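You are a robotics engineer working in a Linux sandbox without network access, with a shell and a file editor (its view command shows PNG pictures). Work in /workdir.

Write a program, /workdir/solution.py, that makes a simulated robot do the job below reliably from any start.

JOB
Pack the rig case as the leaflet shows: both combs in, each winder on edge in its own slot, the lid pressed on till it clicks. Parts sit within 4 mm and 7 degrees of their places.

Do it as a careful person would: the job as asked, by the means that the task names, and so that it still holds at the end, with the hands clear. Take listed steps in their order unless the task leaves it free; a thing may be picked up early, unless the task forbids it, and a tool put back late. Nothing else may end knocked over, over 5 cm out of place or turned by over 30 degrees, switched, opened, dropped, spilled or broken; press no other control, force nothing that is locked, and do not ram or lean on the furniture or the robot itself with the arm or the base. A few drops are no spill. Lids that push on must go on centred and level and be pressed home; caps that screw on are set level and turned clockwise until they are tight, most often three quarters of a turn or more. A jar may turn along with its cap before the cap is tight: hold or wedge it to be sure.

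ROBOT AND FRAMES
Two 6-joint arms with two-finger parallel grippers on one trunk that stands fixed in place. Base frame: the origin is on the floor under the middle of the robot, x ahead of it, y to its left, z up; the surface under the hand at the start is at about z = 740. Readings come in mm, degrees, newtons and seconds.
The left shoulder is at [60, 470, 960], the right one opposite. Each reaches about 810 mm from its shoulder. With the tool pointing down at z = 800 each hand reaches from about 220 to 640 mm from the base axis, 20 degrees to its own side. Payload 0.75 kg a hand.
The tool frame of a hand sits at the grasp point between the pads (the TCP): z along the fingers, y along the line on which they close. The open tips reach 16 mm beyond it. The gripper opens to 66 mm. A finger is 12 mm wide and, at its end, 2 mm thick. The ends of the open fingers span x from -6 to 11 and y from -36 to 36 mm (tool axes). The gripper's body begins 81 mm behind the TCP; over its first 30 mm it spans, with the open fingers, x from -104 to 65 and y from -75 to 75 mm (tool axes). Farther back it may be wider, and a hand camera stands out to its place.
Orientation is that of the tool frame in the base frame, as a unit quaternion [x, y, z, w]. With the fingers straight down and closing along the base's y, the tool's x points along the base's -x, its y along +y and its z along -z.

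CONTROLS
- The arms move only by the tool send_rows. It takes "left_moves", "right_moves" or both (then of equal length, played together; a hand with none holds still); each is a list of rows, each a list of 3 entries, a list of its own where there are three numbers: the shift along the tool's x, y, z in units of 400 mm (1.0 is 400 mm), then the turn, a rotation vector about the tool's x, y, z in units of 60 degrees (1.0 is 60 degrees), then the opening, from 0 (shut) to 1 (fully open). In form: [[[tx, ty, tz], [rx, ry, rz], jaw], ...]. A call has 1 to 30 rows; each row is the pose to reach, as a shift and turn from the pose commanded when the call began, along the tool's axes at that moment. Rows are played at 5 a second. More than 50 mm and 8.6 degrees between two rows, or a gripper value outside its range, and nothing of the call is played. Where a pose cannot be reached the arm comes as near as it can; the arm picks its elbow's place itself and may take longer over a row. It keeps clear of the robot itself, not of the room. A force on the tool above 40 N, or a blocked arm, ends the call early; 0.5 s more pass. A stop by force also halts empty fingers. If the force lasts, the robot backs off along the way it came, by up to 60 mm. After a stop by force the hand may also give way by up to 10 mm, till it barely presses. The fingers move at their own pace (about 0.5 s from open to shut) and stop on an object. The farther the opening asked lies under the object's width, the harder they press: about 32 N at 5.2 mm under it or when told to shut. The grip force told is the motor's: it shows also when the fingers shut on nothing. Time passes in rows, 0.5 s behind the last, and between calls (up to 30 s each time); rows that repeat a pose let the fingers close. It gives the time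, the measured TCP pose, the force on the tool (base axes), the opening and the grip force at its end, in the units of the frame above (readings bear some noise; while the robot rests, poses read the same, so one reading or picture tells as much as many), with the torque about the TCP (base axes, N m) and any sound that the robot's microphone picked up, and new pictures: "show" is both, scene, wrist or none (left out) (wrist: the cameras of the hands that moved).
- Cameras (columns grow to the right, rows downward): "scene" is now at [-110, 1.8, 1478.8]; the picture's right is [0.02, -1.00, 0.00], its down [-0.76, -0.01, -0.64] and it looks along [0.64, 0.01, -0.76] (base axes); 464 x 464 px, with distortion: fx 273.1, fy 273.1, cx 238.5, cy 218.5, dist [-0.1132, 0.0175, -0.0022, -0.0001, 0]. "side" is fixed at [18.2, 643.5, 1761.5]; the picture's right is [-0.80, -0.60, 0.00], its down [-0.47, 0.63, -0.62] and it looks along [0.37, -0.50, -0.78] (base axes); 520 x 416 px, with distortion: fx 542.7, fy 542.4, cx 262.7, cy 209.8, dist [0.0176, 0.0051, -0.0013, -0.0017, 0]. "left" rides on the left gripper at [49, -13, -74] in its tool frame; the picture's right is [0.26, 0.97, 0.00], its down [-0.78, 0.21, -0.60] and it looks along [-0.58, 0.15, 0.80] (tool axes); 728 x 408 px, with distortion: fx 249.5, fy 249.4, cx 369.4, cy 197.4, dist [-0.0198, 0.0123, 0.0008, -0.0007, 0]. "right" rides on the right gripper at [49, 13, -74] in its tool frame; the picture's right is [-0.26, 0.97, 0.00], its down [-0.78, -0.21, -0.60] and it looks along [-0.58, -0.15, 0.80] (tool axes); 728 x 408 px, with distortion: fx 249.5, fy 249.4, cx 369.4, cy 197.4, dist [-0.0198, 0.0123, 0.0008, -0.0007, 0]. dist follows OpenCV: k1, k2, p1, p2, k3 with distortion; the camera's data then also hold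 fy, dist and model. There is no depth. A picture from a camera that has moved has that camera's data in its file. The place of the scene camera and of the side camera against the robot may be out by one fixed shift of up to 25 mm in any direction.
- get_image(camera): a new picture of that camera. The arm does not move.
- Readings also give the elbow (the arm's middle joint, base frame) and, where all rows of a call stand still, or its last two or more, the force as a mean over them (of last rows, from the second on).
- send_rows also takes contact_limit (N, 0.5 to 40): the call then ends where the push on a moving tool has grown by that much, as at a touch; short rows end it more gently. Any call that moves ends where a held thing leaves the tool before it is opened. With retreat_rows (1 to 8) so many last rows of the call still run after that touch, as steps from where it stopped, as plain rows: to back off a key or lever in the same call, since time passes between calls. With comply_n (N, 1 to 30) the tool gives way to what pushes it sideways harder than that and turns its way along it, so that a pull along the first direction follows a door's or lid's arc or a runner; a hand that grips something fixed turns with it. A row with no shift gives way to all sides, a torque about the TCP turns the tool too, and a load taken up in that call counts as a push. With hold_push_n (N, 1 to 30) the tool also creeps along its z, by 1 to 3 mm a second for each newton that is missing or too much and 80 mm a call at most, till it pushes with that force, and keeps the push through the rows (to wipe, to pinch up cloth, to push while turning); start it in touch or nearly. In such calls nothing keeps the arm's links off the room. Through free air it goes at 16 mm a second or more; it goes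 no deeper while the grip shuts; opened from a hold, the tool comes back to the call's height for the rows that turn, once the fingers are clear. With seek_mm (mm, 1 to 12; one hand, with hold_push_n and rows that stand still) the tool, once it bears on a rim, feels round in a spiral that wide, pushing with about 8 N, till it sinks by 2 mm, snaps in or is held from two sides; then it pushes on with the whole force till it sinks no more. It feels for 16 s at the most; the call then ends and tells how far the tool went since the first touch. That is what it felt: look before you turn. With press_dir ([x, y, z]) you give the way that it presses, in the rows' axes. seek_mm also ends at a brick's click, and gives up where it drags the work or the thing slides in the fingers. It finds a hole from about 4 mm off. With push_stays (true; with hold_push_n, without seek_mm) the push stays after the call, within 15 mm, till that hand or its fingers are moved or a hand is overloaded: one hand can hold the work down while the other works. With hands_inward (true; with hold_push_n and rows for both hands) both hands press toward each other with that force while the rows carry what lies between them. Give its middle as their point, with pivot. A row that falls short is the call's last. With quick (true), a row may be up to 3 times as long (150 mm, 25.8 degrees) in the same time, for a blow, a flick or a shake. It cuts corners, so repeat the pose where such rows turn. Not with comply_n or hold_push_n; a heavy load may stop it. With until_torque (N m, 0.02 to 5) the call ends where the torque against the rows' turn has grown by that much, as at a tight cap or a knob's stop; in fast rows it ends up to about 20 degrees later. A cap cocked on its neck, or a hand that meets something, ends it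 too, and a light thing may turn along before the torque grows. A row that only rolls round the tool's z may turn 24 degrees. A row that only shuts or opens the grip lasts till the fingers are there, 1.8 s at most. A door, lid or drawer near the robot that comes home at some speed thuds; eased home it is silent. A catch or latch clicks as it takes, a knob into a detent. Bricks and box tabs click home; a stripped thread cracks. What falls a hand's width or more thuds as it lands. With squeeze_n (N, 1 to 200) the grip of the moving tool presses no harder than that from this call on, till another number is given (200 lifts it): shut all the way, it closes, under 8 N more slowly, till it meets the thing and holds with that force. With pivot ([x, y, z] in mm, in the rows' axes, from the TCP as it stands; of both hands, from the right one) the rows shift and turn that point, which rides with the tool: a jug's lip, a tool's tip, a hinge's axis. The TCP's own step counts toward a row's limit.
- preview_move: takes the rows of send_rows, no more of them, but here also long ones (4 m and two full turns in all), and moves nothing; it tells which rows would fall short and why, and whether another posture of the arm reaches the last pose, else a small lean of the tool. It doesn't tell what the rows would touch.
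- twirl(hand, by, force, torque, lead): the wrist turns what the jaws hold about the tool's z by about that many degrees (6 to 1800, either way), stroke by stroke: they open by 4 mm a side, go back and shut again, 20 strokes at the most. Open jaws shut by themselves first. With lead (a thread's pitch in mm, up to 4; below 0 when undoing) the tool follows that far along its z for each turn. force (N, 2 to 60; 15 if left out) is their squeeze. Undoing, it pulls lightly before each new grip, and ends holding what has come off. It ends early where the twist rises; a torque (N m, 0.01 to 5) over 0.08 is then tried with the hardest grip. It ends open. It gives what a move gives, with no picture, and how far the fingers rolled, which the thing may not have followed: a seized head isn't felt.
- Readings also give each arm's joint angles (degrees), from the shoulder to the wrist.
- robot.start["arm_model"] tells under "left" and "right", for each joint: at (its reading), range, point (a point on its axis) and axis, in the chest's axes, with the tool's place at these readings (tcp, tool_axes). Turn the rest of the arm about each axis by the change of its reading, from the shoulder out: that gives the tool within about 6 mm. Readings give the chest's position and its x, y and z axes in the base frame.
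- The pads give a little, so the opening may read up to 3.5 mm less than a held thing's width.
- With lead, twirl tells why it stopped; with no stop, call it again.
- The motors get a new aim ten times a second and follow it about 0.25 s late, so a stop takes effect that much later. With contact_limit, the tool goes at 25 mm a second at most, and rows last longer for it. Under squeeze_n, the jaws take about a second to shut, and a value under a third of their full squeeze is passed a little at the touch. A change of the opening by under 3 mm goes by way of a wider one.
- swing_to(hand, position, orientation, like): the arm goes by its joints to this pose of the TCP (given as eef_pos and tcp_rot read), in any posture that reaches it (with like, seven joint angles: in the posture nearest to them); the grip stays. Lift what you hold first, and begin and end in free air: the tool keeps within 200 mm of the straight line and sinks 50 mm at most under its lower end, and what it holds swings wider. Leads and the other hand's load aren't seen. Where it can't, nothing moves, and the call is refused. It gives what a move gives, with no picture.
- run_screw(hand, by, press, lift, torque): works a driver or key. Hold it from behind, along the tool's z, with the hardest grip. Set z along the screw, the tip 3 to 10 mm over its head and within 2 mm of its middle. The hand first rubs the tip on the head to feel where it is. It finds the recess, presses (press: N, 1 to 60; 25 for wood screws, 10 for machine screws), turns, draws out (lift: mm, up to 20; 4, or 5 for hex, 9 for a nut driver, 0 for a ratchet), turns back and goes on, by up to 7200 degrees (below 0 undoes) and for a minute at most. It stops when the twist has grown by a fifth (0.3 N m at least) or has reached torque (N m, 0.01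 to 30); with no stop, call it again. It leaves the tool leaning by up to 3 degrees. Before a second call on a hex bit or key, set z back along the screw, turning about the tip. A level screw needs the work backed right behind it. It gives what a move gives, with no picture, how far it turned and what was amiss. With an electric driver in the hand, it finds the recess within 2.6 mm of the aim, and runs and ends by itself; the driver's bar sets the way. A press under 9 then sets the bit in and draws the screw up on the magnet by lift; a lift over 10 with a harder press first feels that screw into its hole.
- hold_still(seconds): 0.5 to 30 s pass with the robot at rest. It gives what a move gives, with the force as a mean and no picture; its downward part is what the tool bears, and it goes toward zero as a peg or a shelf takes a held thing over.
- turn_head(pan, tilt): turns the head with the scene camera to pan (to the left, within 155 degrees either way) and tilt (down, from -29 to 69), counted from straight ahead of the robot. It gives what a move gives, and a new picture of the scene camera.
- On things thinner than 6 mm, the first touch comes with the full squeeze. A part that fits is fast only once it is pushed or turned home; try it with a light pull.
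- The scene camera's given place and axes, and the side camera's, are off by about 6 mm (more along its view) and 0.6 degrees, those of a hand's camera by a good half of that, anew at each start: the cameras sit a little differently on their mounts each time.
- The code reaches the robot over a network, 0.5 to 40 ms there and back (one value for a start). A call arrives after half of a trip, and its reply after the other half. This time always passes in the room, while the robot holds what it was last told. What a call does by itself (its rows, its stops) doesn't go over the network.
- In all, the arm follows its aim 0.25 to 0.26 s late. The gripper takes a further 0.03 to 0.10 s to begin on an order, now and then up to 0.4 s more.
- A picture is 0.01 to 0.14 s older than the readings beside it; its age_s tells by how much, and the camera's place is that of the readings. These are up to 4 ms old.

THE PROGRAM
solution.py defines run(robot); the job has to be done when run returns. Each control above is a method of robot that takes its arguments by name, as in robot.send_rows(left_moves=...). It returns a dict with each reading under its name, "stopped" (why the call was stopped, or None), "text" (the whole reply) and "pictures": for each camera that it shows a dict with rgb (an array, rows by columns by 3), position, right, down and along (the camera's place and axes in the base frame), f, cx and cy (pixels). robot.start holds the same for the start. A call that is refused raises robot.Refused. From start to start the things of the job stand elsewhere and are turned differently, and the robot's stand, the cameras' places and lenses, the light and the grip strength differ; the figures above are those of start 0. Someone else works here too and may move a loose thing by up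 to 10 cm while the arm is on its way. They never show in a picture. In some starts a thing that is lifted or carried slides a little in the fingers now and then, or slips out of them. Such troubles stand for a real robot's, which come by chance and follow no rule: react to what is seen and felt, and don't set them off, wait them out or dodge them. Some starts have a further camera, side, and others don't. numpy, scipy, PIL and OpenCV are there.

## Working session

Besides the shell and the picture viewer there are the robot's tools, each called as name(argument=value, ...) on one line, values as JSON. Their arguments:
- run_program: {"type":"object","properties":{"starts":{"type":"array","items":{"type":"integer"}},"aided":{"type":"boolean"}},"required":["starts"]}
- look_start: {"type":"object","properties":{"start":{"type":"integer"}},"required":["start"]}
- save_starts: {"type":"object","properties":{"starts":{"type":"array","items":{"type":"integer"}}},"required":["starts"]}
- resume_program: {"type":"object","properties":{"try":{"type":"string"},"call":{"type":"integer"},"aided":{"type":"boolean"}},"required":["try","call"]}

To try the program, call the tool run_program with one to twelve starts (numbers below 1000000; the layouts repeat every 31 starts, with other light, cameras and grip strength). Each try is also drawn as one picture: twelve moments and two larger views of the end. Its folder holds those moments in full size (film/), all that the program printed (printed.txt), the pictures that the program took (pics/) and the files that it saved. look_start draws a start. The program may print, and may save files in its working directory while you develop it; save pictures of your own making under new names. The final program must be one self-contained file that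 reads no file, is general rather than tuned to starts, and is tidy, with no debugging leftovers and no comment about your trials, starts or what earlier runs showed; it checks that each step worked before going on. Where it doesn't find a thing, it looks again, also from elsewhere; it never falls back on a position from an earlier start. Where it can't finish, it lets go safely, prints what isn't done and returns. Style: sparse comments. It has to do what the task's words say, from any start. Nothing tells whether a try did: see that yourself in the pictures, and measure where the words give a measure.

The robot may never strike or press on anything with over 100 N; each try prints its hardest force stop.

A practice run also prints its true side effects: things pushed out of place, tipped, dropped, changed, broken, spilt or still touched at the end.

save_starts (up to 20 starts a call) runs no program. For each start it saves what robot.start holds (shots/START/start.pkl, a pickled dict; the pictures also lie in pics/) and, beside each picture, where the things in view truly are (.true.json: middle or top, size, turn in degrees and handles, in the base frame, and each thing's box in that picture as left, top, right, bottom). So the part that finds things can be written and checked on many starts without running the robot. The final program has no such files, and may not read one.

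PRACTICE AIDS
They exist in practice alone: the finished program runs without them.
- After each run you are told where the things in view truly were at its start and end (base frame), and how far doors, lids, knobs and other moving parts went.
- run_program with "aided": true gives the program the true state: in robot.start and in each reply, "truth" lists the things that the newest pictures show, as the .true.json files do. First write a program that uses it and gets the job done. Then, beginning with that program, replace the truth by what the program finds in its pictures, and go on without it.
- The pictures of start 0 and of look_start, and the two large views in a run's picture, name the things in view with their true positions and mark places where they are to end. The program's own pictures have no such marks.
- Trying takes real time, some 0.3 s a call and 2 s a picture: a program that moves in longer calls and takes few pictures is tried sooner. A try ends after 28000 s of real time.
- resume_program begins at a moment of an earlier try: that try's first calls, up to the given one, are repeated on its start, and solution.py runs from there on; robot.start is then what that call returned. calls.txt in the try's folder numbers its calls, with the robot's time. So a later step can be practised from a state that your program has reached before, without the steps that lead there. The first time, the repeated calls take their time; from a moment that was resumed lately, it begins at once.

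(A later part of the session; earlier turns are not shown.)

View /workdir/v/a.png

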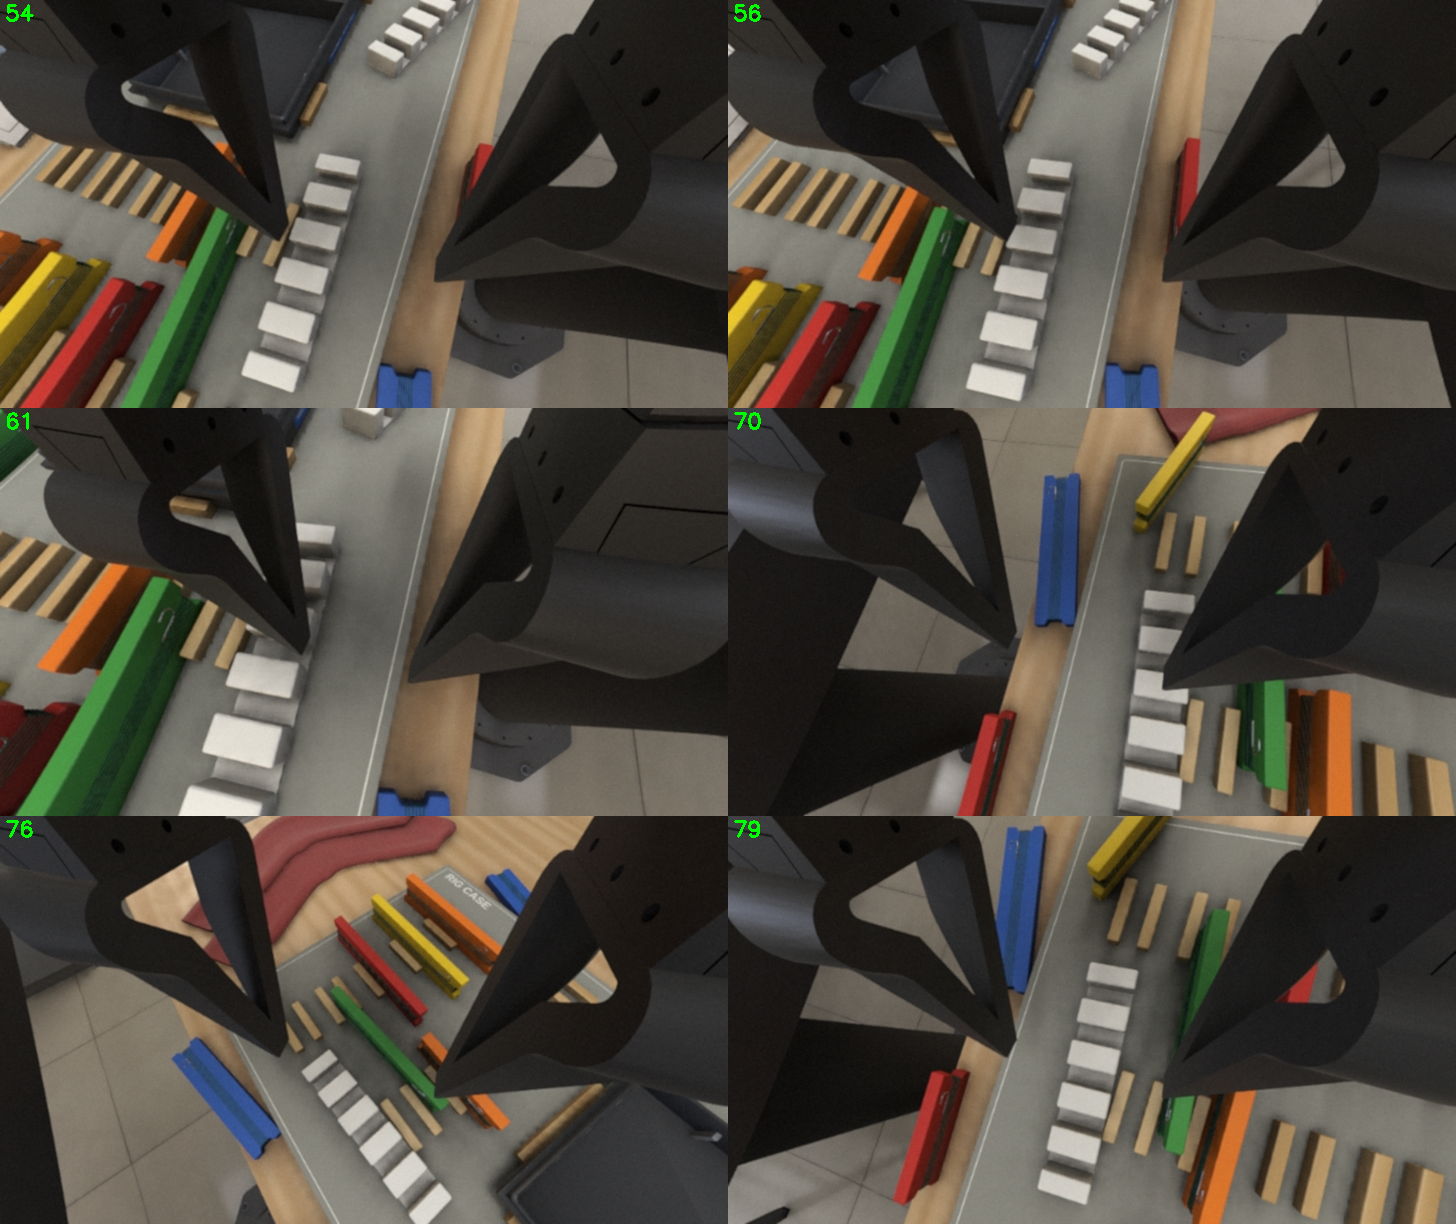

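```bash
cd /workdir && cmp solution.py final_042.py && echo same && wc -l solution.py && python3 -m py_compile solution.py && echo compiled && grep -n -E "open\(|pickle|truth|np\.load|imread|imwrite|\.save\(|start0|run 0|TODO|debug|DEBUG" solution.py; grep -n "#" solution.py | head -60; grep -n "^import\|^from" solution.py; grep -n "print(" solution.py
```

```text
same
2013 solution.py
compiled
22:# ---------------------------------------------------------------- geometry
179:# ---------------------------------------------------------------- edge fitting
194:SHARPNESS = 2.5  # pixels; a fold nearer than this to the outline does not show
328:        # Where red saturates, yellow and orange fade toward white; `washed` is how warm such a pixel may truly be.
562:# ---------------------------------------------------------------- the gripper
614:# ---------------------------------------------------------------- the kit
791:# ---------------------------------------------------------------- an arm
983:# ---------------------------------------------------------------- moving and looking
1225:# ---------------------------------------------------------------- finding things
1507:# ---------------------------------------------------------------- choosing a grasp
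1706:# ---------------------------------------------------------------- picking and placing
1910:# ---------------------------------------------------------------- the job
6:from the robot, z up. A twist is a shift followed by a rotation vector.
8:import collections
9:import contextlib
10:import itertools
12:import cv2
13:import numpy as np
14:from scipy import ndimage, optimize
15:from scipy.spatial.transform import Rotation
1984:            print(f'{thing.name}: {trouble}')
2008:        print(f'Stopped: {trouble}. Not in place: {left_out or "nothing"}. The lid is not pressed home.')
2010:        print('The case is packed and its lid has clicked.')
```

```bash
cd /workdir && tail -n 150 solution.py
```

```text
        arm, plan = plan.arm, revise(cell, plan)
        if plan.purpose == 'pass':
            cell.transit(arm, plan.goal @ inv(arm.grip))
            cell.follow_load(arm, cell.look(arm))
            plan = approach(cell, thing, arm)
            pick(cell, thing, plan, arm)
        place(cell, plan.arm, plan.goal, plan.purpose == 'home')
        if plan.purpose == 'home':
            break
        if thing is not cell.due:
            return
    if not (thing.check_seat() or audit(cell, [thing])):
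        raise Setback('does not sit right')


def recover(cell):
    """Takes the hands clear of the work, setting down on the board what they hold."""
    for arm in sorted(set(cell.arms) - cell.parked, key=lambda arm: bool(arm.load)):
        arm.mishaps.append(arm.q)
        for attempt in range(4):
            with contextlib.suppress(Setback):
                if arm.load and not cell.clicked and attempt < 3:
                    if not attempt:
                        cell.withdraw(arm, 30)
                    place(cell, arm, plan_aside(cell, arm), False)
                else:
                    let_go(cell, arm)
                break


def press_lid(cell):
    """Presses beside the handle with shut fingers until the lid clicks."""
    spot = cell.lid.home[:3, 3] + [-22, 0, 0]
    _, arm, tool = plan_touch(cell, cell.terrain(), spot, -50 * EZ)
    cell.transit(arm, shifted(tool, 45 * EZ))
    cell.set_jaw(arm, 0)
    cell.glide(arm, shifted(tool, 14 * EZ), pace=.2)
    for _ in range(25):
        cell.shift(arm, np.outer([2, 4], -EZ))
        if arm.force[2] > (20 if cell.clicked else 33):
            break
    cell.withdraw(arm, 55)
    if not cell.clicked:
        raise Setback('no click')


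# ---------------------------------------------------------------- the job

TRIES = 8
SURVEY = [(0, 70), (-140, 110), (-110, 290), (100, 290), (120, 110)]


def calibrate(cell, arm):
    """Looks over this arm's half of the board until it is known where its hand truly is; gives the charts."""
    for distance in (250, 220, 290):
        with contextlib.suppress(Setback):
            views = [cell.inspect(np.array([x, y * arm.side, 0.]), distance, [arm]) for x, y in SURVEY]
            if all(view.located for view in views[-3:]) and arm.mount_share > .75:
                arm.calibrated = True
                return [Chart(view) for view in views if view.located]
        arm.forget()
    raise Setback(f'the {arm.name} hand cannot make out the board')


def give_seats(cell, order):
    for comb, (kind, y) in zip(cell.combs, BAY.items()):
        comb.base, comb.seat = cell.case, pose((0, y, CASE_FLOOR + comb.half[2]))
        for winder in cell.winders:
            if winder.kind == kind:
                x, z = (order[kind].index(winder.colour) - 2) * SLOT_PITCH, COMB_BASE - comb.half[2] + winder.half[2]
                winder.base, winder.seat = comb, pose((x, 0, z)) @ turn(EZ, 90)
    cell.lid.base, cell.lid.seat = cell.case, pose((CASE_FLANGE + cell.lid.half[2]) * EZ) @ turn(EZ, 90)


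def prepare(cell):
    for arm in cell.arms:
        cell.swing(arm, cell.PARK)
        cell.parked.add(arm)
    chart, stand = overview(cell)
    charts = [chart]
    for arm in cell.arms:
        arm.stand = stand
        charts += calibrate(cell, arm)
        stand = shifted(stand, arm.state[:3])
    give_seats(cell, read_leaflet(cell, charts))
    take_stock(cell, charts=charts)
    if all(comb.pose is not None for comb in cell.combs):
        cell.combs[0].pose, cell.combs[1].pose = sorted((comb.pose for comb in cell.combs), key=lambda T: -T[1, 3])
    for thing in cell.things:
        thing.check_seat()


def next_part(cell, tries):
    """The leaflet's order; within a step the far slots come first, as the hand leans over the near ones."""
    steps = ['comb', *BAY, 'lid']
    return min((thing for thing in cell.things if not thing.packed), default=cell.lid,
               key=lambda thing: (steps.index(thing.kind), tries[thing] // 3, -thing.seat[0, 3]))


def work(cell):
    tries, checked = collections.Counter(), False
    while not (cell.clicked and cell.lid.packed):
        thing = cell.due = next_part(cell, tries)
        tries[thing] += 1
        if tries[thing] > TRIES:
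            raise Setback(f'gave up on the {thing.name}')
        try:
            if any(part.pose is None for part in cell.things):
                take_stock(cell)
            for part in cell.things:
                if part.hinders(thing, tries[thing] % 3 == 0):
                    pack(cell, part)
            if thing is cell.lid:
                checked = checked or audit(cell, cell.winders)
                if checked:
                    close_case(cell)
            elif not thing.packed and (tries[thing] == 1 or audit(cell, uppermost(cell))):
                checked = False
                pack(cell, thing)
        except Setback as trouble:
            print(f'{thing.name}: {trouble}')
            recover(cell)


def uppermost(cell):
    """The packed parts that carry no other."""
    packed = [thing for thing in cell.things if thing.packed]
    return [thing for thing in packed if all(other.base is not thing for other in packed)]


def close_case(cell):
    if not (cell.clicked or cell.lid.check_seat()):
        pack(cell, cell.lid)
    press_lid(cell)
    audit(cell, [cell.lid])


def run(robot):
    cell = Cell(robot)
    try:
        prepare(cell)
        work(cell)
    except Setback as trouble:
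        left_out = ', '.join(thing.name for thing in cell.things if not thing.packed)
        print(f'Stopped: {trouble}. Not in place: {left_out or "nothing"}. The lid is not pressed home.')
    else:
        print('The case is packed and its lid has clicked.')
    for arm in cell.arms:
        with contextlib.suppress(Setback):
            cell.park(arm)
```

```bash
cd /workdir && for d in $(find . -maxdepth 3 -type d -name '042_*' | sort); do echo "== $d"; cat $d/printed.txt; done; head -n 22 solution.py
```

```text
== ./runs/042_start31012
The case is packed and its lid has clicked.
== ./runs/042_start37206
The case is packed and its lid has clicked.
== ./runs/042_start37207
The case is packed and its lid has clicked.
== ./runs/042_start37213
The case is packed and its lid has clicked.
== ./runs/042_start37218
The case is packed and its lid has clicked.
== ./runs/042_start37219
The case is packed and its lid has clicked.
== ./runs/042_start37223
comb: not where it was
The case is packed and its lid has clicked.
== ./runs/042_start37224
comb: stopped in row 7 (left hand): the force on the tool passed its limit at 40 N (the readings are from after the stop); the commanded pose is now the measured one
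comb: not where it was
The case is packed and its lid has clicked.
== ./runs/042_start37228
The case is packed and its lid has clicked.
== ./runs/042_start37230
The case is packed and its lid has clicked.
== ./runs/042_start40302
The case is packed and its lid has clicked.
== ./runs/042_start43425
The case is packed and its lid has clicked.
"""Packs the rig case as its leaflet shows: the combs, the long winders, the short winders, the lid.

The arms' readings are too coarse for the slots, so each picture from a hand is fitted to a model of the board and
the case, which tells where that hand truly is. Parts are fitted in the same way, on the table and in the fingers.
Lengths are in mm. Poses are 4x4 matrices in the board's frame: the origin under the middle of the case, x away
from the robot, z up. A twist is a shift followed by a rotation vector.
"""
import collections
import contextlib
import itertools

import cv2
import numpy as np
from scipy import ndimage, optimize
from scipy.spatial.transform import Rotation

DEG = np.pi / 180
EX, EY, EZ = np.eye(3)
SIDES = (-1, 1)


# ---------------------------------------------------------------- geometry
```

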